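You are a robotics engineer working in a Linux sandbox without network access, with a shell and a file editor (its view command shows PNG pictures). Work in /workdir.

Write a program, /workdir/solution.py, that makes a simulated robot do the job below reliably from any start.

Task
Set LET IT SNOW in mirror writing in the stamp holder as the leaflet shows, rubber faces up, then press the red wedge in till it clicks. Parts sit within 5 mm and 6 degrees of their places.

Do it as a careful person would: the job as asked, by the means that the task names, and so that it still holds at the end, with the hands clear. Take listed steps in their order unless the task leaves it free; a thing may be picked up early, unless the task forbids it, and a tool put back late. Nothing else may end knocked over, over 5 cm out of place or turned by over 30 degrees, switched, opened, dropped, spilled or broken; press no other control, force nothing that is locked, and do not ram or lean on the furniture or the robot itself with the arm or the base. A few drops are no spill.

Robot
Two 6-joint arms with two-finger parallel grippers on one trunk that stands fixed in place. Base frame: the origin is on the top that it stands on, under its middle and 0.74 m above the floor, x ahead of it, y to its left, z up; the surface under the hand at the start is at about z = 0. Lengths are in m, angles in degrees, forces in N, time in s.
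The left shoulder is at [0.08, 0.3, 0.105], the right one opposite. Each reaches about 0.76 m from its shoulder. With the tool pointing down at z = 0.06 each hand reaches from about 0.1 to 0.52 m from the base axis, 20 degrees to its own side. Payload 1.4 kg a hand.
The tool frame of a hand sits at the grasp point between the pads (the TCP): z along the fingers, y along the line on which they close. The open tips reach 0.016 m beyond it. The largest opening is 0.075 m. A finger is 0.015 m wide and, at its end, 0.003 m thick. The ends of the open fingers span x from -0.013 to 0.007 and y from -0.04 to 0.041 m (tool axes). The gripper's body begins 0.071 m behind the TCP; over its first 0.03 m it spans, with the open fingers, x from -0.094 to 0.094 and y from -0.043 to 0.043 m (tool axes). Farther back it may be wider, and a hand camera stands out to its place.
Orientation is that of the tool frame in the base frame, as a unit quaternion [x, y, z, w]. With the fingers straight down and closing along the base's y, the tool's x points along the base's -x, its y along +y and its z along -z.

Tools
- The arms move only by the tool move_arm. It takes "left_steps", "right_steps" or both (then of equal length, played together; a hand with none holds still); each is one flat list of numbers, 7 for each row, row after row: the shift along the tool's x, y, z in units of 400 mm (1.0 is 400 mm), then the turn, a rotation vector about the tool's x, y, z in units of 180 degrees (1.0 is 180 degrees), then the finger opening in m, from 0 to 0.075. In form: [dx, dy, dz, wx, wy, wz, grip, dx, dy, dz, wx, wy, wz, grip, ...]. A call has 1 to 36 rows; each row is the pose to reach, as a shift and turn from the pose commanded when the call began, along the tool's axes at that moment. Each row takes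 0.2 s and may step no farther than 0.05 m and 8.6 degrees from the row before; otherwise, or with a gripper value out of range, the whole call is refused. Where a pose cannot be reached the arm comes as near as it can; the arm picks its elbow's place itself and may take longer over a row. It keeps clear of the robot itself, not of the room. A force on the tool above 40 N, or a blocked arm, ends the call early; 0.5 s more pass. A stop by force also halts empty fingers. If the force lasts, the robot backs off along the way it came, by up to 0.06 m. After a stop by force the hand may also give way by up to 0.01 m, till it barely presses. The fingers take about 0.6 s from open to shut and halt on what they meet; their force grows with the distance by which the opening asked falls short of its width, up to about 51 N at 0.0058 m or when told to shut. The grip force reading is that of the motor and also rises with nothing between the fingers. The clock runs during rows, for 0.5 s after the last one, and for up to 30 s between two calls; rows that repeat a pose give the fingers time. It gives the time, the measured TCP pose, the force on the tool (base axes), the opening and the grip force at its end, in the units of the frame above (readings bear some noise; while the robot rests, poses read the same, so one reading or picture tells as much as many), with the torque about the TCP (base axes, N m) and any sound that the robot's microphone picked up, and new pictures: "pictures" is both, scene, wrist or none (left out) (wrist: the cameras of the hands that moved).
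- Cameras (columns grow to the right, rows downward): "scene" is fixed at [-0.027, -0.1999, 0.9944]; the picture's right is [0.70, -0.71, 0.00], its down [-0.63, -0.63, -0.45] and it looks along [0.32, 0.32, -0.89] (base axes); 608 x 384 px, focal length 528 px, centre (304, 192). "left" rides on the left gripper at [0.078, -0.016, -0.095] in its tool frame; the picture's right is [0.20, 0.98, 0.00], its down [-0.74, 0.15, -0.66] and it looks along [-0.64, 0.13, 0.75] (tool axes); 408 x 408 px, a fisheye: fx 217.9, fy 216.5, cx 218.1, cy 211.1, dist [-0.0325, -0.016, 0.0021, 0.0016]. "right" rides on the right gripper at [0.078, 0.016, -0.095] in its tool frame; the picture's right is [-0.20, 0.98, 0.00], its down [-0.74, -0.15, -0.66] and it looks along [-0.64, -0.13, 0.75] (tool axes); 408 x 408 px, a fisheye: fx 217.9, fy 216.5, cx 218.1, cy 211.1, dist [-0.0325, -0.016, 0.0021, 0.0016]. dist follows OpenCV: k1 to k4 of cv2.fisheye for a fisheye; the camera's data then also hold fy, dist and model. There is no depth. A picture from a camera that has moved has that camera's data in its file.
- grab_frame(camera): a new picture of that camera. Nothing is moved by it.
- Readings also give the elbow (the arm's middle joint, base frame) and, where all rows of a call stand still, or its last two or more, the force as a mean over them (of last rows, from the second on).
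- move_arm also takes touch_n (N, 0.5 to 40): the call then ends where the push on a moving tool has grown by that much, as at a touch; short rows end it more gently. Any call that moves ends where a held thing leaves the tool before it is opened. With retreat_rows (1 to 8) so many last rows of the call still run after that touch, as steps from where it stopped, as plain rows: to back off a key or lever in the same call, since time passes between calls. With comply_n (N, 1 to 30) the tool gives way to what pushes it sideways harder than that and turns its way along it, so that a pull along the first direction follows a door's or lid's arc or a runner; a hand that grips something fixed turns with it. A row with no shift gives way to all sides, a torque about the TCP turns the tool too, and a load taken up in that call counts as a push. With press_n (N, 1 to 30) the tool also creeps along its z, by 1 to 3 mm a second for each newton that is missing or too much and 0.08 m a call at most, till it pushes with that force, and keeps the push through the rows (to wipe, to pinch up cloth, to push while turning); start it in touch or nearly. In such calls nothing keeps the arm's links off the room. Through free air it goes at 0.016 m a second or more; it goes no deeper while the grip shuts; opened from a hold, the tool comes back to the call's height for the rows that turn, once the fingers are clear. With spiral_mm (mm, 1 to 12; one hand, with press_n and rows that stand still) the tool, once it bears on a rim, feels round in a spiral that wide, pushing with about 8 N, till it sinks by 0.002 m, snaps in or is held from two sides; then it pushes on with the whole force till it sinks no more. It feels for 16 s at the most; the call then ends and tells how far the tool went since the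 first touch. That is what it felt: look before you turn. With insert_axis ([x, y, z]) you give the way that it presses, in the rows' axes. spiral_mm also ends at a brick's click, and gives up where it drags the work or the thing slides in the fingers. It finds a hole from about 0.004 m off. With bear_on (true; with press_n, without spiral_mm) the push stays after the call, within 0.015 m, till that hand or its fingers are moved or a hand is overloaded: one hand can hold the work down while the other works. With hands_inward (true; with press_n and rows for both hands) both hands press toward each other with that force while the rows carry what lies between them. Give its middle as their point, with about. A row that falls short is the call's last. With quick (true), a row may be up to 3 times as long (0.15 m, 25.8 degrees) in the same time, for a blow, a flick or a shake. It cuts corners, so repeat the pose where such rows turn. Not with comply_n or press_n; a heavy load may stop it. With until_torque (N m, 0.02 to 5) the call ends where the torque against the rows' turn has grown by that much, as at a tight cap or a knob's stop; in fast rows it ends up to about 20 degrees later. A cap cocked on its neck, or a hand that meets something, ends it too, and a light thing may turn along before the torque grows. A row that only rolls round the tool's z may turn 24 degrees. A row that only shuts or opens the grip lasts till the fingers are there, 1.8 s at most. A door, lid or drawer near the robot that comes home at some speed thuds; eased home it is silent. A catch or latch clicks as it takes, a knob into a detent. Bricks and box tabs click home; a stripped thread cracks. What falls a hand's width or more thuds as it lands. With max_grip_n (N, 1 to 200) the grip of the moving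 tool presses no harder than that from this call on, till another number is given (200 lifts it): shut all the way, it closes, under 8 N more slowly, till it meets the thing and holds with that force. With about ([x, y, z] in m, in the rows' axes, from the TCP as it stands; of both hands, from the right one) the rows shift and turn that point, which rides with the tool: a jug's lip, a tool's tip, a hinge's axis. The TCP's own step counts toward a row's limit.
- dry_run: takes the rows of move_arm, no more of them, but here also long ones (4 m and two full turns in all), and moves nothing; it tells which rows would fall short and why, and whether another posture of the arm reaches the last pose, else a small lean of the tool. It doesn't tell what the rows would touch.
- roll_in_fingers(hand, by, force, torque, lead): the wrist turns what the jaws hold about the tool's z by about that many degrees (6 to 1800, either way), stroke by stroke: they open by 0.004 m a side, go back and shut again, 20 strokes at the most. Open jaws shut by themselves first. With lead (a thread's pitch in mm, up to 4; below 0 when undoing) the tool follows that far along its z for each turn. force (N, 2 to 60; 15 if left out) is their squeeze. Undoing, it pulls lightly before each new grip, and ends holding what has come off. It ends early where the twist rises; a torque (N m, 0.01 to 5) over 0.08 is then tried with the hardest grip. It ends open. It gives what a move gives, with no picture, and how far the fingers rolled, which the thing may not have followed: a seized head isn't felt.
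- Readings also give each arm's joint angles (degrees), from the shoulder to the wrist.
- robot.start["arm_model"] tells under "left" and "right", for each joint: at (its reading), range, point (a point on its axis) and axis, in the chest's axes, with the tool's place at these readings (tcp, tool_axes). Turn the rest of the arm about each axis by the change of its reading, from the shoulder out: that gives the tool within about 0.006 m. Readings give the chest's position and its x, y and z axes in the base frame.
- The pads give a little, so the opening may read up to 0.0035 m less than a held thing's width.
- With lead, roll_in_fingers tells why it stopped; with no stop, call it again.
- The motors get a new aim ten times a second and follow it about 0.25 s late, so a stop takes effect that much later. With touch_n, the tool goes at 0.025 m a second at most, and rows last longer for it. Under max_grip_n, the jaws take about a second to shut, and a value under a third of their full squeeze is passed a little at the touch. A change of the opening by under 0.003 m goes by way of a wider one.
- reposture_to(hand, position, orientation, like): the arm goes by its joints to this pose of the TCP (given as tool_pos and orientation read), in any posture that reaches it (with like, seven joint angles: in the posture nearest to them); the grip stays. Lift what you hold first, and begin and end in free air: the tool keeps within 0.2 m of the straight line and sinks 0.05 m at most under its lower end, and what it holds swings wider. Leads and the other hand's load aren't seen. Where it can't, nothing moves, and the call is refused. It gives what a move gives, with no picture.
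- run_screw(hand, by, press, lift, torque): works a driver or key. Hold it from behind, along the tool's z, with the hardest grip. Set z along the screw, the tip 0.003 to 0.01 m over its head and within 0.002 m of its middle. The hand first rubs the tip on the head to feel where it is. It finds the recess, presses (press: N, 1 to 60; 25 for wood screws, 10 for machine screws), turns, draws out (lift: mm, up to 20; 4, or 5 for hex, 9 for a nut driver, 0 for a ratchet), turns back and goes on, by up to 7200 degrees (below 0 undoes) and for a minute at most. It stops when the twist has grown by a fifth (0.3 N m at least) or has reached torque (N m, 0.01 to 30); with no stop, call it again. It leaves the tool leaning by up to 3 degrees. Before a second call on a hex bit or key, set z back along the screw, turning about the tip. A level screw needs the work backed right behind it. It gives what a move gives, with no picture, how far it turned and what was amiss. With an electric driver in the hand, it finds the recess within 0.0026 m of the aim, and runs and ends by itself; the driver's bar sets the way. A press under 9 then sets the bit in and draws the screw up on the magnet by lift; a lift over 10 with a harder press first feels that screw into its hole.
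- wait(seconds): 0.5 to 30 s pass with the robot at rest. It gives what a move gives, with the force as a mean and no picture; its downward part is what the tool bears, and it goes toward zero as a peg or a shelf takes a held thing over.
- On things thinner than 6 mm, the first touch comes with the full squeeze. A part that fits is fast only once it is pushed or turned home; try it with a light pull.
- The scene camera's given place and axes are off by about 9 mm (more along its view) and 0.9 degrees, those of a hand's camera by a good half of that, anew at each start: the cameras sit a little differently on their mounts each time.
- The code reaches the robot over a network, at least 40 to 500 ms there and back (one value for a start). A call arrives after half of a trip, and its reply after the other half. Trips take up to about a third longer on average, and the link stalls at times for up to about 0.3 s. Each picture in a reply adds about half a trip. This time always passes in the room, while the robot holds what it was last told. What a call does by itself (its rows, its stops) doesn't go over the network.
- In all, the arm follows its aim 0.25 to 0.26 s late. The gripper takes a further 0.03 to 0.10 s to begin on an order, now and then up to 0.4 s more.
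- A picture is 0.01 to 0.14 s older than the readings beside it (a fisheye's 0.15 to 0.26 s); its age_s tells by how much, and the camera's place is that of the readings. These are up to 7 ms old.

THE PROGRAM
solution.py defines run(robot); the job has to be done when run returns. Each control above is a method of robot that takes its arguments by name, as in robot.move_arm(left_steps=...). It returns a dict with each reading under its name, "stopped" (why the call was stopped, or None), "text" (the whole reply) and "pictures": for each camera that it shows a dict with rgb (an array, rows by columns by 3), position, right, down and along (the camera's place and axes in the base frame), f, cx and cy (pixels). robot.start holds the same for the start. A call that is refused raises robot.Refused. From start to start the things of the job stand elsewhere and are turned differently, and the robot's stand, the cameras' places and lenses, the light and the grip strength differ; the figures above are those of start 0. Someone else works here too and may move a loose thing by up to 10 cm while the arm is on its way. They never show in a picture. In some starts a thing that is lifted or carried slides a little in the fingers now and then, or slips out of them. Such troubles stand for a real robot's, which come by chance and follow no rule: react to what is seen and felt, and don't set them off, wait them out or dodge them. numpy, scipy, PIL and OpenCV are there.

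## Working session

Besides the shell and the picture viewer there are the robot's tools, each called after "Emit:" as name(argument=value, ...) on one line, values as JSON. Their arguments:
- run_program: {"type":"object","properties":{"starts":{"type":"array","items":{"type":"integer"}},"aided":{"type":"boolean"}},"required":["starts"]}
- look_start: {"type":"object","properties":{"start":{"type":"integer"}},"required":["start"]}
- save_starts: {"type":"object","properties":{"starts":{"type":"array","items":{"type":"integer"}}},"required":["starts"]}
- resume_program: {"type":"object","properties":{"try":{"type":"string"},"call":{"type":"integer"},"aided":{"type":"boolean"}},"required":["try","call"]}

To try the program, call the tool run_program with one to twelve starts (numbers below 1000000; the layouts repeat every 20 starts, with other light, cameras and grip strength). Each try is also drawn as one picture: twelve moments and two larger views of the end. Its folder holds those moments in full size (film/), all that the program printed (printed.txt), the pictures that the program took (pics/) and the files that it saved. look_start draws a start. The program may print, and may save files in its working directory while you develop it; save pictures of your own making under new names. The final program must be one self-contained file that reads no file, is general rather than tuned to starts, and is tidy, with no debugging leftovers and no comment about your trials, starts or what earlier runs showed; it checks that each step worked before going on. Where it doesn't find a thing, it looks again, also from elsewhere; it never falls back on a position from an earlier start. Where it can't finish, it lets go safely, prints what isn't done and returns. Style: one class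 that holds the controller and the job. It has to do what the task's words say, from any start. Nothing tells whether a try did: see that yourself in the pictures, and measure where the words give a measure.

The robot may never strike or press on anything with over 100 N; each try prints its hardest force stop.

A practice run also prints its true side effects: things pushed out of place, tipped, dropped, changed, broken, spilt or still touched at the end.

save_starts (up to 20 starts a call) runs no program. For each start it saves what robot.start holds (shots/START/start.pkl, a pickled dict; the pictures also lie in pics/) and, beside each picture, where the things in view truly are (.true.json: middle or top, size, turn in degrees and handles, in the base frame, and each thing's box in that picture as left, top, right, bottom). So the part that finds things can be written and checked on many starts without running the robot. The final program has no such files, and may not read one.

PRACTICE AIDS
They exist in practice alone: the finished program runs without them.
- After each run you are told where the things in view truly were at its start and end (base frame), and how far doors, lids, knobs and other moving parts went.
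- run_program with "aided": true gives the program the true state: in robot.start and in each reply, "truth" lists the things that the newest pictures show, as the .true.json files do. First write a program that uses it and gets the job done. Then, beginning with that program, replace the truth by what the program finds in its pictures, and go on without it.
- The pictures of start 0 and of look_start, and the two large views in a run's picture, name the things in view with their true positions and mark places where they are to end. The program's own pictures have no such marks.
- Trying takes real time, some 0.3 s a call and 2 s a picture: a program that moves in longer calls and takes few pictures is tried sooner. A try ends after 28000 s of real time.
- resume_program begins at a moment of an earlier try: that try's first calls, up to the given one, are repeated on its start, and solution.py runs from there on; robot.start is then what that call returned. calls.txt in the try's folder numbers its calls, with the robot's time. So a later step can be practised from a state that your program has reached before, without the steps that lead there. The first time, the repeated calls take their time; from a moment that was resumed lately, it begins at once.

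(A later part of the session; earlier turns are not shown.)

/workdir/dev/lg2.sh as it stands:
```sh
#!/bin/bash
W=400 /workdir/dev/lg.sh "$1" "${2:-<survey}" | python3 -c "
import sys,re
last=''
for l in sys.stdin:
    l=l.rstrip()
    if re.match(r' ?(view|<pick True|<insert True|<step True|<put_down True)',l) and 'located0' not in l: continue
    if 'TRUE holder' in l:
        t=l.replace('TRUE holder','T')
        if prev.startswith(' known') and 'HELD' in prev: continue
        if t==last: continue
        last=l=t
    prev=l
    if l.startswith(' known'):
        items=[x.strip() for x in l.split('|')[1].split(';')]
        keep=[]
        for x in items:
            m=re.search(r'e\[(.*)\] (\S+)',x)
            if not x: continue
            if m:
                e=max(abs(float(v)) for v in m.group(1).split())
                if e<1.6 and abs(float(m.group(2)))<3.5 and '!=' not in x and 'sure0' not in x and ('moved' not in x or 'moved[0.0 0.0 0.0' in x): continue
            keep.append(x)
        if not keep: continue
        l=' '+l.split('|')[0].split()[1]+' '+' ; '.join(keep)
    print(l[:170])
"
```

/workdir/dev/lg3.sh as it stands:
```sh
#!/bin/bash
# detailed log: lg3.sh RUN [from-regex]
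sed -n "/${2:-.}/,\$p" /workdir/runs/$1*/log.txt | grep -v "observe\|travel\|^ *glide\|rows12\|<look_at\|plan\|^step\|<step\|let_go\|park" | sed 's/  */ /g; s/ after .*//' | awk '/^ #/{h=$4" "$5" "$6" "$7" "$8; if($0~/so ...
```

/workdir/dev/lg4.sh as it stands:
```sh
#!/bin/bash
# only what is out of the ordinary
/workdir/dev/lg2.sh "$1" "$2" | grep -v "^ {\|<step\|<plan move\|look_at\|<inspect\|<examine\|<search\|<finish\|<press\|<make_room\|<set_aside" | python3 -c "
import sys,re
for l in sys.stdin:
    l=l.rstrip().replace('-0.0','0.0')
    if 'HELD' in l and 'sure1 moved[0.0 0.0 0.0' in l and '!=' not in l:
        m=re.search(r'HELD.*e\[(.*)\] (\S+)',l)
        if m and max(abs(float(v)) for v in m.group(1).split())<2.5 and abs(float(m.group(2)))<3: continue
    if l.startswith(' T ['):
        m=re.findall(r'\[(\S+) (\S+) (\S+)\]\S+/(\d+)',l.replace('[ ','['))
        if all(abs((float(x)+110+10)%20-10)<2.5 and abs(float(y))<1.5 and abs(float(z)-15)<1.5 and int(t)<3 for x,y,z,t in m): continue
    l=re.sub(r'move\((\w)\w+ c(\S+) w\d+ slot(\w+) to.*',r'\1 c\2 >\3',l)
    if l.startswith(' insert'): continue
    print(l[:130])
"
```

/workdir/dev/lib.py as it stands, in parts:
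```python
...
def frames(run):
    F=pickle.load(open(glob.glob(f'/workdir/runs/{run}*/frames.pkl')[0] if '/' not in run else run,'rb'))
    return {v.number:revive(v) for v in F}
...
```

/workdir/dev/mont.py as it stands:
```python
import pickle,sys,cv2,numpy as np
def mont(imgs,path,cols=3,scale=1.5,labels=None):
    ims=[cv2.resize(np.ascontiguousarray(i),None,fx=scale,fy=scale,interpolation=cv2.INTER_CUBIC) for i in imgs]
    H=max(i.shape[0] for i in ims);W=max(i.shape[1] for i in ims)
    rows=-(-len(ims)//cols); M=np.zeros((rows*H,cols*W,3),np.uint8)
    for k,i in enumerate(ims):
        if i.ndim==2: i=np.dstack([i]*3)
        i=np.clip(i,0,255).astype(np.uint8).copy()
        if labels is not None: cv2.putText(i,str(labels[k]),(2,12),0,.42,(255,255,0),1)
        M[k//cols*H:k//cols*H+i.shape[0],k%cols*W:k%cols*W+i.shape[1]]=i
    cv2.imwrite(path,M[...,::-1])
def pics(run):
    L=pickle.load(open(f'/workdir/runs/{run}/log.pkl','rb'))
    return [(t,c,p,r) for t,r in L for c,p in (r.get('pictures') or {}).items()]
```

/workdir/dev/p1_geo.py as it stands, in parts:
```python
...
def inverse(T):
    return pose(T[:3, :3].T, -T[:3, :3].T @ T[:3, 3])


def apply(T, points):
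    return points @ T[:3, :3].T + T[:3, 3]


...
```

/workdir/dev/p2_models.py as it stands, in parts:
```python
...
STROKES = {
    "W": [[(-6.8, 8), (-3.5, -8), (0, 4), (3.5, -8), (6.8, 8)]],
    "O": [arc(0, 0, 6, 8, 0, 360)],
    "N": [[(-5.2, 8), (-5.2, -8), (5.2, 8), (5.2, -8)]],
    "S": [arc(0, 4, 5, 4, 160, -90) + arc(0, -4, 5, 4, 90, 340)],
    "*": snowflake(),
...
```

Emit:
run_program(starts=[401,403,404,407,408,412,416,418], aided=true)

```text
start 401: the program ran to its end; ended at 960 s after 368 calls; force stops 0; side effects: none; picture: runs/037_start401/film.png
truly, at the start (base frame, m): stamp holder middle [0.305, 0.078, 0.021], turned -89.0 degrees; letter w stamp middle [0.364, -0.046, 0.024], turned 118.0 degrees; letter o stamp middle [0.202, -0.05, 0.015], turned -80.0 degrees; letter n stamp middle [0.466, -0.197, 0.024], turned 58.0 degrees; letter s stamp middle [0.348, -0.109, 0.024], turned -143.0 degrees; snowflake stamp middle [0.457, 0.155, 0.024], turned 54.0 degrees; letter t stamp middle [0.244, -0.088, 0.024], turned 114.0 degrees; letter i stamp middle [0.239, 0.076, 0.024], turned -162.0 degrees; snowflake stamp middle [0.493, 0.057, 0.024], turned -99.0 degrees; letter t stamp middle [0.443, 0.198, 0.024], turned 175.0 degrees; letter e stamp middle [0.188, -0.015, 0.01], turned 38.0 degrees; letter l stamp middle [0.256, -0.144, 0.024], turned 173.0 degrees; locking wedge middle [0.443, 0.062, 0.025], turned 101.0 degrees; letter h stamp middle [0.459, 0.29, 0.024], turned -89.0 degrees; letter a stamp middle [0.39, 0.079, 0.024], turned -89.0 degrees; blue project board middle [0.365, 0.079, 0.009], turned -89.0 degrees
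truly, at the end (base frame, m): stamp holder middle [0.305, 0.078, 0.021], turned -89.0 degrees; letter w stamp middle [0.305, 0.188, 0.036], turned -89.0 degrees; letter o stamp middle [0.305, 0.168, 0.036], turned -89.0 degrees; letter n stamp middle [0.305, 0.148, 0.036], turned 91.0 degrees; letter s stamp middle [0.305, 0.128, 0.036], turned -89.0 degrees; snowflake stamp middle [0.305, 0.108, 0.036], turned -89.0 degrees; letter t stamp middle [0.306, 0.028, 0.036], turned -89.0 degrees; letter i stamp middle [0.306, 0.068, 0.036], turned 91.0 degrees; snowflake stamp middle [0.306, 0.048, 0.036], turned 91.0 degrees; letter t stamp middle [0.306, 0.088, 0.036], turned -89.0 degrees; letter e stamp middle [0.306, 0.008, 0.036], turned -89.0 degrees; letter l stamp middle [0.307, -0.012, 0.036], turned -89.0 degrees; locking wedge middle [0.307, -0.033, 0.037], turned 91.0 degrees; letter h stamp middle [0.459, 0.29, 0.024], turned -89.0 degrees; blue project board middle [0.365, 0.079, 0.009], turned -89.0 degrees; letter a stamp middle [0.39, 0.079, 0.024], turned -89.0 degrees
Done: the line is set and the wedge has clicked.
t 959.4 calls 368 pics 81 cpu 149

start 403: the program ran to its end; ended at 842 s after 350 calls; force stops 0; side effects: none; picture: runs/037_start403/film.png
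truly, at the start (base frame, m): stamp holder middle [0.281, 0.086, 0.021], turned -100.0 degrees; letter w stamp middle [0.381, 0.026, 0.024], turned 127.0 degrees; letter o stamp middle [0.36, -0.084, 0.024], turned 126.0 degrees; letter n stamp middle [0.493, 0.105, 0.024], turned -139.0 degrees; letter s stamp middle [0.246, -0.195, 0.024], turned 172.0 degrees; snowflake stamp middle [0.361, 0.297, 0.024], turned -117.0 degrees; letter t stamp middle [0.48, -0.142, 0.024], turned -103.0 degrees; letter i stamp middle [0.388, 0.197, 0.024], turned 20.0 degrees; snowflake stamp middle [0.372, 0.372, 0.024], turned 44.0 degrees; letter t stamp middle [0.368, -0.159, 0.024], turned 95.0 degrees; letter e stamp middle [0.421, -0.072, 0.024], turned -71.0 degrees; letter l stamp middle [0.339, -0.271, 0.01], turned -116.0 degrees; locking wedge middle [0.263, -0.115, 0.025], turned 146.0 degrees; letter h stamp middle [0.465, 0.28, 0.024], turned -90.0 degrees; letter a stamp middle [0.395, 0.07, 0.024], turned -90.0 degrees; blue project board middle [0.37, 0.07, 0.009], turned -90.0 degrees
truly, at the end (base frame, m): stamp holder middle [0.281, 0.086, 0.021], turned -100.0 degrees; letter w stamp middle [0.301, 0.194, 0.036], turned -100.0 degrees; letter o stamp middle [0.297, 0.175, 0.036], turned 80.0 degrees; letter n stamp middle [0.293, 0.155, 0.036], turned -100.0 degrees; letter s stamp middle [0.29, 0.135, 0.036], turned -100.0 degrees; snowflake stamp middle [0.287, 0.116, 0.036], turned 80.0 degrees; letter t stamp middle [0.272, 0.037, 0.036], turned -100.0 degrees; letter i stamp middle [0.279, 0.076, 0.036], turned -100.0 degrees; snowflake stamp middle [0.276, 0.057, 0.036], turned -100.0 degrees; letter t stamp middle [0.283, 0.096, 0.036], turned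 -100.0 degrees; letter e stamp middle [0.269, 0.017, 0.036], turned -100.0 degrees; letter l stamp middle [0.265, -0.003, 0.036], turned -101.0 degrees; locking wedge middle [0.261, -0.024, 0.037], turned 80.0 degrees; letter h stamp middle [0.465, 0.28, 0.024], turned -90.0 degrees; blue project board middle [0.37, 0.07, 0.009], turned -90.0 degrees; letter a stamp middle [0.395, 0.07, 0.024], turned -90.0 degrees
Done: the line is set and the wedge has clicked.
t 841.6 calls 350 pics 76 cpu 138

start 404: the program ran to its end; ended at 892 s after 375 calls; force stops 0; side effects: none; picture: runs/037_start404/film.png
truly, at the start (base frame, m): stamp holder middle [0.312, 0.165, 0.021], turned -99.0 degrees; letter w stamp middle [0.283, -0.028, 0.024], turned -155.0 degrees; letter o stamp middle [0.426, 0.204, 0.024], turned -13.0 degrees; letter n stamp middle [0.258, -0.077, 0.024], turned -64.0 degrees; letter s stamp middle [0.304, -0.178, 0.024], turned -39.0 degrees; snowflake stamp middle [0.481, 0.127, 0.024], turned -174.0 degrees; letter t stamp middle [0.393, -0.19, 0.024], turned 174.0 degrees; letter i stamp middle [0.423, 0.251, 0.024], turned -176.0 degrees; snowflake stamp middle [0.498, 0.169, 0.024], turned 178.0 degrees; letter t stamp middle [0.42, -0.239, 0.024], turned -21.0 degrees; letter e stamp middle [0.186, 0.097, 0.012], turned 94.0 degrees; letter l stamp middle [0.489, 0.052, 0.024], turned -179.0 degrees; locking wedge middle [0.478, -0.075, 0.025], turned -128.0 degrees; letter h stamp middle [0.465, 0.28, 0.024], turned -90.0 degrees; letter a stamp middle [0.395, 0.07, 0.024], turned -90.0 degrees; blue project board middle [0.37, 0.07, 0.009], turned -90.0 degrees
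truly, at the end (base frame, m): stamp holder middle [0.312, 0.165, 0.021], turned -99.0 degrees; letter w stamp middle [0.33, 0.274, 0.036], turned -99.0 degrees; letter o stamp middle [0.327, 0.254, 0.036], turned -99.0 degrees; letter n stamp middle [0.324, 0.234, 0.036], turned -99.0 degrees; letter s stamp middle [0.32, 0.214, 0.036], turned 81.0 degrees; snowflake stamp middle [0.316, 0.195, 0.036], turned 81.0 degrees; letter t stamp middle [0.314, 0.175, 0.036], turned -99.0 degrees; letter i stamp middle [0.31, 0.155, 0.036], turned 81.0 degrees; snowflake stamp middle [0.307, 0.135, 0.036], turned 81.0 degrees; letter t stamp middle [0.304, 0.116, 0.036], turned -99.0 degrees; letter e stamp middle [0.301, 0.096, 0.036], turned -99.0 degrees; letter l stamp middle [0.298, 0.076, 0.036], turned -99.0 degrees; locking wedge middle [0.294, 0.055, 0.037], turned -98.0 degrees; letter h stamp middle [0.465, 0.28, 0.024], turned -90.0 degrees; blue project board middle [0.37, 0.07, 0.009], turned -90.0 degrees; letter a stamp middle [0.395, 0.07, 0.024], turned -90.0 degrees
Done: the line is set and the wedge has clicked.
t 891.7 calls 375 pics 78 cpu 135

start 407: the program ran to its end; ended at 1153 s after 476 calls; force stops 0; side effects: none; picture: runs/037_start407/film.png
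truly, at the start (base frame, m): stamp holder middle [0.256, 0.3, 0.021], turned -71.0 degrees; letter w stamp middle [0.414, 0.205, 0.024], turned 83.0 degrees; letter n stamp middle [0.488, 0.278, 0.024], turned 130.0 degrees; letter s stamp middle [0.489, -0.111, 0.024], turned -76.0 degrees; snowflake stamp middle [0.493, 0.138, 0.024], turned 100.0 degrees; letter t stamp middle [0.373, -0.099, 0.024], turned 160.0 degrees; letter i stamp middle [0.312, -0.007, 0.024], turned 63.0 degrees; snowflake stamp middle [0.419, 0.118, 0.024], turned 56.0 degrees; letter t stamp middle [0.366, 0.1, 0.024], turned 19.0 degrees; letter e stamp middle [0.465, 0.424, 0.024], turned 149.0 degrees; locking wedge middle [0.207, -0.159, 0.016], turned -21.0 degrees; letter h stamp middle [0.465, 0.38, 0.024], turned -90.0 degrees; letter a stamp middle [0.395, 0.17, 0.024], turned -90.0 degrees; blue project board middle [0.37, 0.17, 0.009], turned -90.0 degrees; greeting stamp leaflet middle [0.637, 0.17, 0.133], turned -90.0 degrees
truly, at the end (base frame, m): stamp holder middle [0.256, 0.3, 0.021], turned -71.0 degrees; letter w stamp middle [0.221, 0.404, 0.036], turned -71.0 degrees; letter o stamp middle [0.227, 0.385, 0.036], turned -71.0 degrees; letter n stamp middle [0.234, 0.366, 0.036], turned 109.0 degrees; letter s stamp middle [0.24, 0.347, 0.036], turned -71.0 degrees; snowflake stamp middle [0.266, 0.272, 0.036], turned 109.0 degrees; letter t stamp middle [0.272, 0.253, 0.036], turned -71.0 degrees; letter i stamp middle [0.259, 0.291, 0.036], turned 109.0 degrees; snowflake stamp middle [0.246, 0.328, 0.036], turned 109.0 degrees; letter t stamp middle [0.253, 0.309, 0.036], turned -71.0 degrees; letter e stamp middle [0.279, 0.234, 0.036], turned -71.0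 degrees; letter l stamp middle [0.284, 0.214, 0.036], turned -71.0 degrees; locking wedge middle [0.292, 0.194, 0.037], turned -71.0 degrees; letter h stamp middle [0.465, 0.38, 0.024], turned -90.0 degrees; blue project board middle [0.37, 0.17, 0.009], turned -90.0 degrees; letter a stamp middle [0.395, 0.17, 0.024], turned -90.0 degrees
Done: the line is set and the wedge has clicked.
t 1152.7 calls 476 pics 99 cpu 128

start 408: the program ran to its end; ended at 937 s after 385 calls; force stops 0; side effects: none; picture: runs/037_start408/film.png
truly, at the start (base frame, m): stamp holder middle [0.247, 0.143, 0.021], turned 77.0 degrees; letter w stamp middle [0.48, 0.016, 0.024], turned -178.0 degrees; letter o stamp middle [0.456, 0.187, 0.024], turned -72.0 degrees; letter n stamp middle [0.41, -0.111, 0.024], turned -158.0 degrees; letter s stamp middle [0.19, -0.06, 0.01], turned 110.0 degrees; snowflake stamp middle [0.435, 0.101, 0.024], turned 83.0 degrees; letter t stamp middle [0.542, -0.229, 0.015], turned 146.0 degrees; letter i stamp middle [0.413, 0.147, 0.024], turned 39.0 degrees; snowflake stamp middle [0.354, 0.252, 0.024], turned -107.0 degrees; letter t stamp middle [0.338, -0.038, 0.024], turned -152.0 degrees; letter e stamp middle [0.426, 0.352, 0.024], turned 113.0 degrees; letter l stamp middle [0.297, -0.217, 0.024], turned 8.0 degrees; locking wedge middle [0.497, -0.067, 0.025], turned 57.0 degrees; letter h stamp middle [0.465, 0.28, 0.024], turned -90.0 degrees; letter a stamp middle [0.395, 0.07, 0.024], turned -90.0 degrees; blue project board middle [0.37, 0.07, 0.009], turned -90.0 degrees
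truly, at the end (base frame, m): stamp holder middle [0.247, 0.143, 0.021], turned 77.0 degrees; letter w stamp middle [0.223, 0.036, 0.036], turned 77.0 degrees; letter o stamp middle [0.227, 0.055, 0.036], turned -103.0 degrees; letter n stamp middle [0.232, 0.075, 0.036], turned -103.0 degrees; letter s stamp middle [0.236, 0.094, 0.036], turned 77.0 degrees; snowflake stamp middle [0.254, 0.172, 0.036], turned -103.0 degrees; letter t stamp middle [0.258, 0.192, 0.036], turned 77.0 degrees; letter i stamp middle [0.25, 0.153, 0.036], turned 77.0 degrees; snowflake stamp middle [0.241, 0.114, 0.036], turned -103.0 degrees; letter t stamp middle [0.245, 0.133, 0.036], turned 77.0 degrees; letter e stamp middle [0.263, 0.211, 0.036], turned 77.0 degrees; letter l stamp middle [0.267, 0.231, 0.036], turned 77.0 degrees; locking wedge middle [0.272, 0.252, 0.037], turned 78.0 degrees; letter h stamp middle [0.465, 0.28, 0.024], turned -90.0 degrees; blue project board middle [0.37, 0.07, 0.009], turned -90.0 degrees; letter a stamp middle [0.395, 0.07, 0.024], turned -90.0 degrees
Done: the line is set and the wedge has clicked.
t 936.5 calls 385 pics 92 cpu 149

start 412: the program ran to its end; ended at 874 s after 370 calls; force stops 0; side effects: none; picture: runs/037_start412/film.png
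truly, at the start (base frame, m): stamp holder middle [0.26, 0.17, 0.021], turned -90.0 degrees; letter w stamp middle [0.429, 0.276, 0.024], turned -84.0 degrees; letter o stamp middle [0.273, 0.414, 0.024], turned 77.0 degrees; letter n stamp middle [0.44, 0.18, 0.024], turned -126.0 degrees; letter s stamp middle [0.437, -0.068, 0.024], turned 172.0 degrees; snowflake stamp middle [0.386, 0.343, 0.024], turned 117.0 degrees; letter t stamp middle [0.362, -0.107, 0.024], turned 17.0 degrees; letter i stamp middle [0.182, 0.138, 0.024], turned 149.0 degrees; snowflake stamp middle [0.379, 0.029, 0.024], turned -147.0 degrees; letter t stamp middle [0.194, 0.196, 0.024], turned -154.0 degrees; letter e stamp middle [0.359, -0.02, 0.024], turned 22.0 degrees; letter l stamp middle [0.267, 0.368, 0.024], turned -39.0 degrees; locking wedge middle [0.133, -0.05, 0.008], turned 14.0 degrees; letter h stamp middle [0.415, 0.38, 0.024], turned -90.0 degrees; letter a stamp middle [0.345, 0.17, 0.024], turned -90.0 degrees; blue project board middle [0.32, 0.17, 0.009], turned -90.0 degrees
truly, at the end (base frame, m): stamp holder middle [0.26, 0.17, 0.021], turned -90.0 degrees; letter w stamp middle [0.26, 0.28, 0.036], turned -90.0 degrees; letter o stamp middle [0.26, 0.26, 0.036], turned -90.0 degrees; letter n stamp middle [0.26, 0.24, 0.036], turned -90.0 degrees; letter s stamp middle [0.26, 0.22, 0.036], turned 90.0 degrees; snowflake stamp middle [0.26, 0.2, 0.036], turned 90.0 degrees; letter t stamp middle [0.26, 0.12, 0.036], turned -90.0 degrees; letter i stamp middle [0.26, 0.16, 0.036], turned 90.0 degrees; snowflake stamp middle [0.26, 0.14, 0.036], turned 90.0 degrees; letter t stamp middle [0.26, 0.18, 0.036], turned -90.0 degrees; letter e stamp middle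 [0.26, 0.1, 0.036], turned -90.0 degrees; letter l stamp middle [0.26, 0.08, 0.036], turned -90.0 degrees; locking wedge middle [0.26, 0.058, 0.037], turned -90.0 degrees; letter h stamp middle [0.415, 0.38, 0.024], turned -90.0 degrees; letter a stamp middle [0.345, 0.17, 0.024], turned -90.0 degrees; blue project board middle [0.32, 0.17, 0.009], turned -90.0 degrees
Done: the line is set and the wedge has clicked.
t 874.1 calls 370 pics 84 cpu 144

start 416: the program ran to its end; ended at 762 s after 324 calls; force stops 0; side effects: none; picture: runs/037_start416/film.png
truly, at the start (base frame, m): stamp holder middle [0.198, 0.124, 0.02], turned 59.0 degrees; letter w stamp middle [0.293, -0.092, 0.024], turned 157.0 degrees; letter o stamp middle [0.403, 0.389, 0.024], turned -127.0 degrees; letter n stamp middle [0.385, -0.078, 0.024], turned 96.0 degrees; letter s stamp middle [0.557, -0.123, 0.015], turned -101.0 degrees; snowflake stamp middle [0.388, 0.077, 0.024], turned 46.0 degrees; letter t stamp middle [0.404, 0.012, 0.024], turned 20.0 degrees; letter i stamp middle [0.45, -0.167, 0.024], turned 124.0 degrees; snowflake stamp middle [0.312, 0.287, 0.024], turned -86.0 degrees; letter t stamp middle [0.344, -0.143, 0.024], turned -173.0 degrees; letter e stamp middle [0.416, 0.174, 0.024], turned 18.0 degrees; letter l stamp middle [0.461, -0.077, 0.024], turned 180.0 degrees; locking wedge middle [0.291, -0.141, 0.025], turned 7.0 degrees; letter h stamp middle [0.408, 0.324, 0.024], turned -89.0 degrees; letter a stamp middle [0.341, 0.113, 0.024], turned -89.0 degrees; blue project board middle [0.316, 0.112, 0.009], turned -89.0 degrees
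truly, at the end (base frame, m): stamp holder middle [0.197, 0.124, 0.02], turned 59.0 degrees; letter w stamp middle [0.14, 0.03, 0.033], turned 59.0 degrees; letter o stamp middle [0.15, 0.047, 0.034], turned 59.0 degrees; letter n stamp middle [0.16, 0.064, 0.034], turned 59.0 degrees; letter s stamp middle [0.171, 0.081, 0.034], turned 59.0 degrees; snowflake stamp middle [0.181, 0.099, 0.034], turned -121.0 degrees; letter t stamp middle [0.191, 0.116, 0.035], turned 59.0 degrees; letter i stamp middle [0.202, 0.133, 0.035], turned -121.0 degrees; snowflake stamp middle [0.212, 0.15, 0.035], turned 59.0 degrees; letter t stamp middle [0.223, 0.167, 0.036], turned 59.0 degrees; letter e stamp middle [0.233, 0.184, 0.036], turned 59.0 degrees; letter l stamp middle [0.244, 0.201, 0.036], turned 59.0 degrees; locking wedge middle [0.255, 0.22, 0.038], turned -122.0 degrees; letter h stamp middle [0.408, 0.323, 0.024], turned -89.0 degrees; letter a stamp middle [0.341, 0.113, 0.024], turned -89.0 degrees; blue project board middle [0.316, 0.112, 0.009], turned -89.0 degrees
Done: the line is set and the wedge has clicked.
t 761.7 calls 324 pics 71 cpu 70

start 418: the program ran to its end; ended at 894 s after 411 calls; force stops 0; side effects: none; picture: runs/037_start418/film.png
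truly, at the start (base frame, m): stamp holder middle [0.257, 0.232, 0.021], turned -89.0 degrees; letter w stamp middle [0.249, 0.06, 0.024], turned 7.0 degrees; letter o stamp middle [0.288, 0.427, 0.024], turned 46.0 degrees; letter n stamp middle [0.455, 0.43, 0.024], turned 152.0 degrees; snowflake stamp middle [0.317, 0.298, 0.024], turned 0.0 degrees; letter t stamp middle [0.397, 0.28, 0.024], turned -164.0 degrees; letter i stamp middle [0.446, 0.174, 0.024], turned 153.0 degrees; snowflake stamp middle [0.313, 0.352, 0.024], turned -39.0 degrees; letter t stamp middle [0.342, 0.017, 0.024], turned 48.0 degrees; letter e stamp middle [0.228, 0.431, 0.024], turned -97.0 degrees; letter l stamp middle [0.279, -0.022, 0.024], turned 103.0 degrees; locking wedge middle [0.461, -0.023, 0.025], turned -127.0 degrees; letter a stamp middle [0.342, 0.233, 0.024], turned -89.0 degrees; blue project board middle [0.317, 0.233, 0.009], turned -89.0 degrees; letter h stamp middle [0.409, 0.445, 0.024], turned -89.0 degrees; greeting stamp leaflet middle [0.595, 0.236, 0.133], turned -89.0 degrees
truly, at the end (base frame, m): stamp holder middle [0.257, 0.232, 0.021], turned -89.0 degrees; letter w stamp middle [0.256, 0.342, 0.036], turned -89.0 degrees; letter o stamp middle [0.256, 0.322, 0.036], turned -89.0 degrees; letter n stamp middle [0.256, 0.302, 0.036], turned -89.0 degrees; letter s stamp middle [0.257, 0.282, 0.036], turned -89.0 degrees; snowflake stamp middle [0.257, 0.262, 0.036], turned -89.0 degrees; letter t stamp middle [0.257, 0.242, 0.036], turned -89.0 degrees; letter i stamp middle [0.257, 0.222, 0.036], turned 91.0 degrees; snowflake stamp middle [0.258, 0.202, 0.036], turned -89.0 degrees; letter t stamp middle [0.258, 0.182, 0.036], turned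 -89.0 degrees; letter e stamp middle [0.258, 0.162, 0.036], turned -89.0 degrees; letter l stamp middle [0.258, 0.142, 0.036], turned -89.0 degrees; locking wedge middle [0.259, 0.121, 0.037], turned -89.0 degrees; letter h stamp middle [0.409, 0.445, 0.024], turned -89.0 degrees; letter a stamp middle [0.342, 0.233, 0.024], turned -89.0 degrees; blue project board middle [0.317, 0.233, 0.009], turned -89.0 degrees
Done: the line is set and the wedge has clicked.
t 894.4 calls 411 pics 94 cpu 103
```

```bash
cd /workdir/dev; grep Mem /tmp/mem.txt | awk '{print $3}' | sort -n | tail -1; for s in 401 403 404 407 408 412 416 418; do echo "== $s"; ./lg4.sh 037_start$s | grep  "False\|search\|set_aside\|make_room\|None@\|notruth\|!=\|moved\[[^0]\|sure0\|lock \|Traceback\|<plan None" | cut -c1-110 | head -12; grep -c "<pick True" ../runs/037_start$s/log.txt; done
```

```text
1925
== 401
 HA**TISTLNOw?W O e[ 1.9 0.9 -0. ] 1.7 tilt0 ; None!=E e[0.2 3. 0. ] 83.6 tilt90
 HA*ITLw?WONS*T None!=E e[-0.1 3. 0. ] 40.8 tilt90
 HATLw?WONS*TI None!=E e[-0.2 3.9 -0. ] -6.7 tilt90 ; * e[-0.1 -0.9 -0. ] 4.6 tilt0 ; HELD sure1 moved[0.0 0.0
 HATLw?WONS*TI* None!=E e[0.3 2.9 0. ] -10.4 tilt90
 HALw?WONS*TI* None!=E e[ 0.3 3.2 -0. ] -22.0 tilt90 ; HELD sure1 moved[0.0 0.0 0.0 0.0 0.0 0.0] T e[-0.3 -0.3
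 HALw?WONS*TI* None!=E e[ 0.4 3.1 -0. ] -24.8 tilt90 ; HELD sure1 moved[0.0 0.0 0.0 0.0 0.0 0.0] T e[-0.2 0.1 
 HALw?WONS*TI*T None!=E e[ 0.4 3.2 -0. ] -33.6 tilt90
 examine None@[ 91.3 -175.5 10. ]/-87/up0.00
 pick None@[ 91.7 -176.9 9.8]/-159/up0.00 r c3.23 >None
 HALwWONS*TI*T? None!=E e[1. 1.7 0. ] -9.6 tilt90
 HALwWONS*TI*T HELD sure1 moved[0.0 0.0 0.0 0.0 0.0 0.0] None!=E e[ 0.3 3.5 -0.2] -55.2 tilt90
 HALwWONS*TI*T? None!=E e[0.8 1.8 0. ] 88.3 tilt90
15
== 403
 **HAITETwWON HELD sure1 moved[-1.6 0.1 -2.4 0.0 0.2 0.0] S e[-0.3 -0. 0.2] 0.3 tilt1
 search [ 52.7 -101. 36. ] <function StampSetter.step.<lo
 examine None@[338.4 -29.1 10. ]/-48/up0.00
 <pick False 1.6s
 lock wedge@[ 94.5 -109.3 37. ]/-13/up1.00
 <lock None 0.5s
13
== 404
 HOA**LSTTNw?I HELD sure1 moved[-0.9 0.1 -2.3 0.0 0.0 0.0] W e[-0.3 0.6 0. ] 0.4 tilt0
 HALTw?WONS*TI None!=E e[-0.5 0.9 -0. ] -1.6 tilt90
 HALw?WONS*TI* None!=E e[-0.4 0.3 -0. ] 1.7 tilt90 ; HELD sure1 moved[0.0 0.0 0.0 0.0 0.0 0.0] T e[ 1. -0.3 -1
 HALw?WONS*TI*T None!=E e[-0.3 0.3 -0. ] 0.5 tilt90
 examine None@[ -27.3 -183.7 12. ]/4/up0.00
 HALwWONS*TI*T HELD sure1 moved[-3.6 0.2 0.4 0.0 0.2 0.0] E e[-0.3 0.9 -1.5] -0.2 tilt91
 lock wedge@[ 14.6 -74.6 37. ]/-10/up1.00
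 <lock None 0.4s
15
== 407
 <insert False 2.0s
 search [-35.1 44.1 24. ] <function StampSetter.step.<lo
 set_aside left
 NHEA*TILT*w?? None!=O e[-0.6 3.1 0. ] 4.0 tilt90 ; HELD sure1 moved[0.0 0.0 0.0 0.0 0.0 0.0] W e[-1.8 0.8 0.3
 NHEA*TILT*w??W None!=O e[-0.5 3. 0. ] 4.0 tilt90
 NHEA*TILT*w??W None!=O e[-0.3 2.5 0. ] 11.0 tilt90
 examine None@[280.7 118.8 24. ]/14/up1.00
 examine None@[ 101.7 -173.5 10. ]/-150/up0.00
 <pick False 0.4s
 <pick False 0.3s
 lock wedge@[-22.8 -78.2 35.9]/18/up1.00
 <lock None 0.4s
18
== 408
 examine None@[ 128.9 -177.1 10. ]/-51/up0.00
 EHA*TLWONS*TII I notruth
 EHATLWONS*TII* I notruth
 search [-161.1 -101.1 36. ] <function StampSetter.step.<lo
15
== 412
 HAWONS*TI*TEL HELD sure1 moved[-1.4 -0.3 6.1 0.0 7.7 0.0] wedge e[-2.8 -1.3 -7. ] 0.4 tilt0
 search [ 218.4 -119.9 25. ] <function StampSetter.step.<lo
 lock wedge@[113.1 -59.9 37. ]/-1/up1.00
 <lock None 0.4s
14
== 416
 lock wedge@[-109.3 -59.8 37.7]/146/up1.00
 <lock None 0.4s
13
== 418
 lock wedge@[112.1 -58.8 37. ]/-2/up1.00
 <lock None 0.4s
17
```

```bash
cd /workdir/dev; ./lg4.sh 037_start408 | cut -c1-120 | sed -n '/I notruth/,$p' | head -30; echo ==412; ./lg4.sh 037_start412 | cut -c1-130| sed -n '/wedge@/,$p' | head -24; echo ==418; ./lg4.sh 037_start418 | grep "pick \|False" | cut -c1-100; echo ==407;  ./lg4.sh 037_start407 | grep "pick \|False\|search" | cut -c1-100
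```

```text
 EHA*TLWONS*TII I notruth
 pick *@[-30.9 65.2 24. ]/173/up1.00 l c1.21 >7
 EHATLWONS*TII* I notruth
 pick T@[298.7 171.4 15. ]/-124/up1.00 r c3.24 >None
 put_down right [ 60. -20. 24.] 0.006
 EHALWONS*TII*T O e[-0.7 0.2 -0. ] -3.7 tilt0
 pick T@[ 61.4 -20.7 24. ]/-30/up1.00 l c1.21 >8
 search [-161.1 -101.1 36. ] <function StampSetter.step.<lo
 pick E@[-282. 56. 24.]/-156/up1.00 l c1.22 >9
 pick L@[287.2 -73.1 24. ]/98/up1.00 r c1.92 >10
 inspect_line
 examine wedge@[137.1 127. 25. ]/145/up1.00
 pick wedge@[136.9 127. 24.9]/146/up1.00 r c3.08 >None
 put_down right [-40. -20. 25.] 0.006
 examine wedge@[-39.1 -19.6 25. ]/151/up1.00
 pick wedge@[-39. -19.6 25. ]/150/up1.00 l c1.18 >11
finish
 inspect_line
==412
 examine wedge@[ 220. -187.9 8. ]/-88/up0.00
 pick wedge@[ 220.3 -187.4 7.9]/-87/up0.00 r c4.63 >None
 HAWONS*TI*TELw wedge e[ 0.3 -0.6 -0. ] -45.5 tilt90
 put_down right [ 220. -120. 17.] 0.006
 HAWONS*TI*TELw wedge e[ 0.3 -0. 0. ] -34.9 tilt90
 examine wedge@[ 217.3 -118. 17. ]/1/up0.00
 pick wedge@[ 216.9 -117.7 16.9]/168/up0.00 r c3.31 >None
 HAWONS*TI*TELw wedge e[-0.8 0.1 -0. ] -4.6 tilt90
 put_down right [ 220. -120. 25.] 0.006
 HAWONS*TI*TEL HELD sure1 moved[-1.4 -0.3 6.1 0.0 7.7 0.0] wedge e[-2.8 -1.3 -7. ] 0.4 tilt0
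 search [ 218.4 -119.9 25. ] <function StampSetter.step.<lo
 examine wedge@[ 220.9 -114.6 25. ]/29/up1.00
 pick wedge@[ 221. -114.5 25.1]/-149/up1.00 l c1.14 >11
 HAWONS*TI*TELw wedge e[ 2.1 0.1 -1. ] -1.0 tilt0
 T [ -0. -60. 21.] 0.0 L[90. -0. 15.]0/0 wedge[111. -0. 17.]0/0
 lock wedge@[113.1 -59.9 37. ]/-1/up1.00
 press wedge@[113.1 -59.9 37. ]/-1/up1.00
 HAWONS*TI*TELw wedge e[ 2.1 0.2 -1. ] 2.1 tilt0
 <lock None 0.4s
finish
 inspect_line
==418
 pick W@[171.7 -70.7 24. ]/97/up1.00 l c1.28 >0
 pick O@[-194.1 -26. 24. ]/135/up1.00 l c1.11 >1
 pick O@[-89.7 -56.7 36. ]/-3/up1.00 l c1.21 >1
 pick O@[-91.1 -59.4 36. ]/-2/up1.00 l c1.16 >None
 pick W@[-70.5 -59.8 36. ]/-179/up1.00 l c1.04 >0
 pick O@[ -41.2 -120.8 24. ]/28/up1.00 l c1.08 >1
 pick N@[-195. 140.8 24. ]/60/up1.00 l c1.47 >2
 pick S@[ 267.7 -133.6 24. ]/126/up1.00 l c1.33 >3
 pick *@[-65.2 1.3 24. ]/89/up1.00 l c1.07 >4
 pick T@[-46. 81.3 24. ]/-74/up1.00 l c1.38 >5
 pick I@[ 60.9 127.8 24. ]/63/up1.00 l c1.38 >6
 pick *@[-119.5 -2. 24. ]/49/up1.00 l c1.16 >7
 pick T@[215.7 22.2 24. ]/138/up1.00 l c1.19 >8
 pick E@[-199.6 -85.9 24. ]/-8/up1.00 l c1.50 >9
 pick L@[253.9 -41.6 24. ]/-166/up1.00 r c2.37 >None
 pick L@[ 180.1 -100.4 24. ]/59/up1.00 l c1.10 >10
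 pick wedge@[257.8 139.7 24.9]/-38/up1.00 r c1.58 >11
==407
 pick W@[-35.1 44.1 24. ]/172/up1.00 l c1.28 >0
 <insert False 2.0s
 search [-35.1 44.1 24. ] <function StampSetter.step.<lo
 pick W@[ 63.2 -60. 24. ]/150/up1.00 l c1.48 >0
 pick O@[ 102.1 -174.4 9.9]/-15/up0.00 l c4.88 >None
 pick O@[ 40.8 -98.8 19. ]/167/up0.00 l c3.37 >None
 pick O@[ 40.6 -99.3 24. ]/120/up1.00 l c1.26 >1
 pick N@[-108.3 118.1 24. ]/40/up1.00 l c1.32 >2
 pick S@[280.6 118.9 24. ]/-166/up1.00 r c3.12 >None
 pick S@[119.4 -39.1 24. ]/57/up1.00 l c1.32 >3
 pick *@[51.6 49.3 24. ]/146/up1.00 l c1.28 >4
 pick T@[69.6 -3.8 24. ]/109/up1.00 l c1.24 >5
 pick I@[176.7 -57.8 24. ]/153/up1.00 l c1.31 >6
 pick *@[ 31.8 122.9 24. ]/10/up1.00 l c1.33 >7
 pick T@[269.1 2.9 24. ]/-110/up1.00 r c2.94 >None
 pick T@[160.2 -39. 24. ]/-60/up1.00 l c1.26 >8
 pick E@[-254. 95.3 24. ]/-121/up1.00 l c2.75 >None
 pick E@[-139.7 -19.6 24. ]/-0/up1.00 l c1.11 >9
 pick L@[ 183.9 -108.3 24. ]/-9/up1.00 l c1.24 >10
 pick wedge@[ 329.3 -163.2 16. ]/69/up1.00 l c1.52 >11
 <pick False 0.4s
 pick wedge@[ 328.9 -163.5 16. ]/71/up1.00 r c1.89 >11
 <pick False 0.3s
 pick wedge@[ 328.9 -163.5 16. ]/-109/up1.00 l c2.13 >11
```

```bash
cd /workdir/dev; ./lg3.sh 037_start418 "pick W" | grep -v "^   g" | head -48 | cut -c1-140
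```

```text
 pick W@[171.7 -70.7 24. ]/97/up1.00 move(left c1.28 w24 slot0 to[-110. -60.])
 view9 call#21 located1 surprise 2.2 1.7 0.4 -0.1 0.3 -0.5
 known OHEN*TI*WSTAwL | S e[0. 1.1 0. ] 0.3 tilt0 ; holder e[0.3 0.3 0. ] -0.2 tilt0
 TRUE holder [ -0. -60. 21.] -0.0
 <pick True 2.1s 
 insert left 0
 view10 call#31 located1 surprise -1.9 -1.2 -0.2 0.2 -0.0 -1.4
 known OHEN*TI*STAwL | HELD sure1 moved[0.0 -0.0 0.0 0.0 0.0 0.0] W e[ 1.6 -0.5 -0.6] 0.1 tilt1
 TRUE holder [ -0. -60. 21.] -0.0
 view11 call#34 located1 surprise -0.1 0.4 -0.7 0.3 0.0 0.1
 known OHEN*TI*STAwL | HELD sure1 moved[-0.0 0.0 0.0 -0.0 -0.0 0.0] W e[ 1.2 -0.7 -0.9] 0.1 tilt0
 TRUE holder [ -0. -60. 21.] -0.0 W[-105. 1.8 35. ]-0/0
 view12 call#42 located1 surprise 0.2 -2.9 0.6 -0.5 -0.0 -0.1
 known OHEN*TI*STAwLW | holder e[-0.4 0.1 0. ] -0.1 tilt0
 TRUE holder [ -0. -60. 21.] -0.0 W[-110. 0.9 15. ]-0/0
 <insert True 2.3s 
 pick O@[-194.1 -26. 24. ]/135/up1.00 move(left c1.11 w24 slot1 to[-90. -60.])
 view13 call#44 located1 surprise 0.2 0.4 -0.6 -0.0 -0.2 0.8
 known OHEN*TI*STAwLW | O e[ 0.3 -0.2 -0. ] 1.6 tilt0
 TRUE holder [ -0. -60. 21.] -0.0 W[-110. 0.9 15. ]-0/0
 <pick True 1.0s 
 insert left 1
 view14 call#51 located1 surprise -0.1 0.1 0.1 0.0 0.1 -0.7
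 known HEN*TI*STAwLW | HELD sure1 moved[0.0 0.0 0.0 0.0 0.0 0.0] O e[-0.1 0.3 -1.1] 0.7 tilt0
 TRUE holder [ -0. -60. 21.] -0.0 W[-110. 0.9 15. ]-0/0
 view15 call#62 located1 surprise 0.3 0.6 -0.6 0.2 0.1 -0.0
 known HEN*TI*STAwLW | HELD sure1 moved[-0.0 -0.0 0.0 -0.0 -0.0 0.0] O e[-0.2 -0.2 -1.2] 0.1 tilt0
 TRUE holder [ -0. -60. 21.] -0.0 W[-110. 0.9 15. ]-0/0 O[-82. 0.4 35. ]-0/0
 view16 call#68 located1 surprise -0.4 -2.6 0.3 -0.5 0.1 -0.1
 known HEN*TI*STAwLWO | E e[ 0.4 -0.1 0. ] 2.6 tilt0 ; O e[ 1.4 1.8 -1. ] 6.2 tilt8 ; holder e[-0.4 0.1 0. ] -0.0 tilt0
 TRUE holder [ -0. -60. 21.] -0.0 W[-110. 0.9 15. ]-0/0 O[-90. 1.6 16. ]-0/8
 <insert True 3.3s 
 inspect_line
 look_at [-85.5 -59.8 41. ] 0.15
 view17 call#70 located1 surprise 0.9 0.3 0.0 -0.2 0.3 0.9
 known HEN*TI*STAwLWO | O e[ 0.2 1.7 -1. ] 2.4 tilt8 ; holder e[-0.6 0.3 0. ] 0.1 tilt0
 TRUE holder [ -0. -60. 21.] -0.0 W[-110. 0.9 15. ]-0/0 O[-90. 1.6 16. ]-0/8
 look_at [ -0.7 -59.7 41. ] 0.15
 view18 call#72 located1 surprise 1.1 -0.1 0.0 0.2 0.1 -0.1
 known HEN*TI*STAwLWO | O e[-0.6 1.5 -1. ] -3.2 tilt8 ; holder e[-0. 0.1 0. ] 0.1 tilt0
 TRUE holder [ -0. -60. 21.] -0.0 W[-110. 0.9 15. ]-0/0 O[-90. 1.6 16. ]-0/8
 look_at [ 84.9 -59.8 41. ] 0.15
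 view19 call#74 located1 surprise -0.2 -1.1 0.8 -0.3 0.2 -0.2
 known HEN*TI*STAwLWO | holder e[0.2 0.2 0. ] -0.0 tilt0
 TRUE holder [ -0. -60. 21.] -0.0 W[-110. 0.9 15. ]-0/0 O[-90. 1.6 16. ]-0/8
 <inspect_line None 1.0s 
 look_at [-90.3 -56.8 36. ] 0.14
 view20 call#76 located1 surprise -0.9 5.7 1.5 0.9 0.6 -0.9
```

```bash
cd /workdir/dev; ./lg3.sh 037_start418 "view14 " | head -32 | cut -c1-140 | grep -v "known\|TRUE"; ./lg3.sh 037_start418 "view20 " | head -64 | cut -c1-140 | grep -v "^ view"
```

```text
 view14 call#51 located1 surprise -0.1 0.1 0.1 0.0 0.1 -0.7
   g -0.4 1.3 -0.8 0.0 
   g -1.0 -0.7 0.5 0.1 rows3 F[0. 0. 0.] w23.0
   g 0.6 3.4 -1.2 -0.2 rows3 F[0. 0. 0.] w23.0
   g 0.8 1.1 -0.5 -0.1 rows3 F[ 1. -0. 1.]
   g 1.0 3.0 -1.6 0.0 rows3 F[ 1. -0. 1.]
   g 0.3 1.1 0.6 0.1 rows3 F[ 0. -1. 0.]
   g 0.5 2.3 -1.2 -0.0 rows3 F[ 0. -1. 0.]
   g -0.6 -1.0 -0.6 -0.0 rows3 F[ 0. -0. 1.]
   g 0.7 2.5 -1.4 -0.2 rows3 F[ 0. -0. 1.]
   g 0.3 -0.4 -0.1 -0.1 rows3 F[0. 0. 1.] w23.0
 view15 call#62 located1 surprise 0.3 0.6 -0.6 0.2 0.1 -0.0
   g 0.5 0.3 0.2 -0.1 rows6 F[1. 0. 1.] w23.0
   g 1.1 0.6 -1.4 -0.3 rows5 F[ 0. -1. 1.]
   g 0.9 0.2 -0.7 -0.3 rows2 F[ 1. -1. 2.]
 view16 call#68 located1 surprise -0.4 -2.6 0.3 -0.5 0.1 -0.1
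 <insert True 3.3s 
 inspect_line
 look_at [-85.5 -59.8 41. ] 0.15
 view17 call#70 located1 surprise 0.9 0.3 0.0 -0.2 0.3 0.9
 look_at [ -0.7 -59.7 41. ] 0.15
 view18 call#72 located1 surprise 1.1 -0.1 0.0 0.2 0.1 -0.1
 known HEN*TI*STAwLWO | * e[-0.1 0.1 0. ] -1.6 tilt0 ; T e[-0.5 0.2 0. ] 2.0 tilt0 ; O e[ 0.4 1.8 -1. ] -2.6 tilt8 ; holder e[-0.4 0.3 0. ] 
 TRUE holder [ -0. -60. 21.] -0.0 W[-110. 0.9 15. ]-0/0 O[-90. 1.6 16. ]-0/8
 pick O@[-89.7 -56.7 36. ]/-3/up1.00 move(left c1.21 w24 slot1 to[-90. -60.])
 known HEN*TI*STAwLWO | O e[-0.5 1.4 -1. ] -1.2 tilt8 ; holder e[-0.4 0.3 0. ] -0.1 tilt0
 TRUE holder [ -0. -60. 21.] -0.0 W[-110. 0.9 15. ]-0/0 O[-90. 1.6 16. ]-0/8
   g -0.5 1.5 -1.6 0.2 rows3 F[2. 0. 0.] w35.6
   g 0.3 0.1 -0.4 0.1 rows3 F[-0. -0. 1.] w35.6
   g -0.2 0.2 0.0 -0.0 rows4 F[-0. -0. 1.] w35.6
 <pick True 0.4s 
 insert left 1
 known HEN*TI*STAwL | HELD sure1 moved[0.0 0.0 0.0 0.0 0.0 0.0] O e[ 1.3 0.1 -1.4] -0.3 tilt0
 TRUE holder [ -0. -60. 21.] -0.0
   g 0.9 1.3 -1.3 -0.0 rows3 F[-1. 0. -1.] w23.2
   g 0.9 0.9 -0.2 -0.0 rows3 F[0. 0. 0.] w23.2
   g 0.4 1.7 -1.4 -0.0 rows3 F[0. 0. 0.] w23.2
   g -0.5 -1.2 0.2 0.0 rows3 F[-0. -1. -0.] w23.2
   g -0.6 1.5 -1.7 -0.2 rows3 F[-0. -1. -0.] w23.2
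   g 0.6 0.0 0.2 -0.1 rows3 F[1. 0. 0.] w23.2
 known HEN*TI*STAwL | HELD sure1 moved[0.0 0.0 0.0 0.0 0.0 -0.0] O e[ 1.6 -0.2 -0.8] -0.1 tilt1
 TRUE holder [ -0. -60. 21.] -0.0 O[-85. 1.5 35. ]180/1 W[-64. 2.1 36. ]-179/1
   g -0.0 0.2 0.3 -0.0 rows6 F[-1. 0. 0.] w23.2
   g 1.6 0.2 -1.5 -0.4 rows5 F[ 1. -0. 0.]
   g 0.5 0.1 0.1 -0.3 rows2 F[ 0. -1. 0.]
 known HEN*TI*STAwLOW | E e[ 0.5 -0.1 0. ] 2.1 tilt0 ; holder e[-0.4 0.1 0. ] -0.1 tilt0
 TRUE holder [ -0. -60. 21.] -0.0 O[-91. 0.6 15. ]180/0 W[-71. 0.2 15. ]-179/0
 <insert True 7.2s 
 inspect_line
 look_at [-85.4 -59.8 41. ] 0.15
 known HEN*TI*STAwLOW | W e[ 0.6 0.2 -0. ] -2.0 tilt0 ; holder e[-0.6 0.3 0. ] 0.1 tilt0
 TRUE holder [ -0. -60. 21.] -0.0 O[-91. 0.6 15. ]180/0 W[-71. 0.2 15. ]-179/0
 look_at [ -0.6 -59.8 41. ] 0.15
 known HEN*TI*STAwLOW | holder e[-0.3 0.1 0. ] 0.1 tilt0
 TRUE holder [ -0. -60. 21.] -0.0 O[-91. 0.6 15. ]180/0 W[-71. 0.2 15. ]-179/0
 look_at [ 84.6 -59.7 41. ] 0.15
 known HEN*TI*STAwLOW | holder e[0.3 0.2 0. ] -0.0 tilt0
 TRUE holder [ -0. -60. 21.] -0.0 O[-91. 0.6 15. ]180/0 W[-71. 0.2 15. ]-179/0
 <inspect_line None 1.0s 
 look_at [-90.7 -59.3 36. ] 0.14
 known HEN*TI*STAwLOW | A e[-0.5 0.1 0. ] 1.9 tilt0 ; O e[-0. 0. -0.] -2.4 tilt0 ; holder e[-0.4 0.3 0. ] 0.0 tilt0
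 TRUE holder [ -0. -60. 21.] -0.0 O[-91. 0.6 15. ]180/0 W[-71. 0.2 15. ]-179/0
 pick O@[-91.1 -59.4 36. ]/-2/up1.00 move(left c1.16 w24 slotNone to[ -40. -120.])
 known HEN*TI*STAwLOW | holder e[-0.5 0.3 0. ] -0.1 tilt0
 TRUE holder [ -0. -60. 21.] -0.0 O[-91. 0.6 15. ]180/0 W[-71. 0.2 15. ]-179/0
   g -1.3 1.8 -1.6 0.2 rows3 F[1. 1. 0.] w35.8
   g -0.9 0.2 0.2 0.1 rows3 F[ 0. -1. 1.]
   g -0.5 0.2 -0.7 0.1 rows4 F[-0. -0. 0.] w35.8
 <pick True 0.5s 
 put_down left [ -40. -120. 24.] 0.006
 known HEN*TI*STAwLW | HELD sure1 moved[0.0 0.0 0.0 0.0 0.0 0.0] O e[ 1.2 1. -0.5] 0.6 tilt1
 TRUE holder [ -0. -60. 21.] -0.0 W[-71. 0.2 15. ]-179/0
   g -0.3 1.2 -1.2 0.0 rows14 F[-0. -1. 0.] w23.0
   g 0.1 0.0 0.0 0.1 rows4 F[-1. 1. 0.] w23.0
   g 0.2 0.5 0.3 0.1 rows3 F[-0. 0. 1.] w23.0
```

```bash
cd /workdir/dev; cat > i3.py <<'E'
from lib import *
allv=[]
for run in sorted(glob.glob('/workdir/runs/03[3567]_start*')):
    if not os.path.exists(run+'/frames.pkl'): continue
    vals=[];tv=[]
    for v in pickle.load(open(run+'/frames.pkl','rb')):
        if not hasattr(v,'parts'): continue
        H=[T for k,T in v.parts if k=='holder']
        if not H: continue
        P=v.parts[:-1] if v.prior is not None else v.parts
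        for k,T in P:
            if k in STROKES:
                l=apply(inverse(H[0]),T[:3,3])*1e3
                if abs(l[1])<5 and abs(l[0])<120 and abs(l[2]-15)<3: vals.append((abs(l[1]),v.number,k))
    a=np.array([x[0] for x in vals]); allv+=list(a)
    top=sorted(vals,reverse=True)
    print(run[-12:],np.percentile(a,[50,99]).round(1),'max',f'{top[0][0]:.1f}',top[0][1:], 'n>2:',(a>2).sum(),'n>1.7:',(a>1.7).sum())
E
python3 i3.py; grep -h "TRUE holder" ../runs/03[3567]_start*/log.txt | python3 -c "
import sys,re,collections
c=collections.Counter()
for l in sys.stdin:
    for k,a,t in re.findall(r'(\S+?)\[([^\]]*)\]-?\d+/(\d+)',l.split(']',1)[1]):
        x,y,z=map(float,a.split())
        if 14<z<18 and k!='wedge' and abs(y)>0.7: c[(round(abs(y)*2)/2,z,int(t))]+=1
print(sorted(c.items()))"
```

```text
033_start106 [0.2 0.9] max 1.1 (150, 'T') n>2: 0 n>1.7: 0
033_start107 [0.3 0.6] max 0.9 (102, 'T') n>2: 0 n>1.7: 0
033_start108 [0.3 0.9] max 1.1 (92, 'N') n>2: 0 n>1.7: 0
033_start110 [0.3 0.9] max 1.4 (63, 'T') n>2: 0 n>1.7: 0
033_start112 [0.4 1. ] max 1.6 (44, 'T') n>2: 0 n>1.7: 0
033_start116 [0.2 0.9] max 3.2 (63, 'L') n>2: 3 n>1.7: 3
035_start201 [0.2 1.2] max 2.1 (123, 'S') n>2: 5 n>1.7: 5
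035_start211 [0.3 1.1] max 1.1 (57, 'T') n>2: 0 n>1.7: 0
035_start213 [0.4 1. ] max 1.1 (70, 'T') n>2: 0 n>1.7: 0
035_start215 [0.3 0.9] max 1.6 (13, 'W') n>2: 0 n>1.7: 0
035_start218 [0.2 0.7] max 1.0 (52, '*') n>2: 0 n>1.7: 0
035_start219 [0.2 0.8] max 0.8 (96, 'W') n>2: 0 n>1.7: 0
036_start300 [0.3 1.3] max 1.6 (20, 'W') n>2: 0 n>1.7: 0
036_start302 [0.3 1. ] max 1.1 (60, 'N') n>2: 0 n>1.7: 0
036_start305 [0.3 0.7] max 1.2 (72, 'T') n>2: 0 n>1.7: 0
036_start309 [0.2 0.8] max 1.0 (21, 'N') n>2: 0 n>1.7: 0
036_start314 [0.2 1. ] max 1.1 (64, 'I') n>2: 0 n>1.7: 0
036_start317 [0.3 0.8] max 1.0 (64, 'T') n>2: 0 n>1.7: 0
037_start401 [0.3 1.9] max 1.9 (59, 'T') n>2: 0 n>1.7: 10
037_start403 [0.3 1. ] max 1.0 (26, 'W') n>2: 0 n>1.7: 0
037_start404 [0.3 0.7] max 1.1 (75, 'T') n>2: 0 n>1.7: 0
037_start407 [0.3 0.9] max 1.0 (82, 'L') n>2: 0 n>1.7: 0
037_start408 [0.2 2. ] max 2.1 (44, 'I') n>2: 4 n>1.7: 12
037_start412 [0.5 0.7] max 1.4 (34, 'T') n>2: 0 n>1.7: 0
037_start416 [0.3 0.9] max 1.0 (58, 'T') n>2: 0 n>1.7: 0
037_start418 [0.4 2.8] max 3.2 (17, 'O') n>2: 6 n>1.7: 6
[((1.0, 15.0, 0), 341), ((1.0, 16.0, 2), 6), ((1.0, 16.0, 8), 2), ((1.5, 15.0, 0), 40), ((1.5, 16.0, 8), 6), ((2.0, 15.0, 0), 14), ((2.0, 15.0, 7), 7), ((2.5, 16.0, 7), 16), ((3.0, 17.0, 7), 7)]
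```

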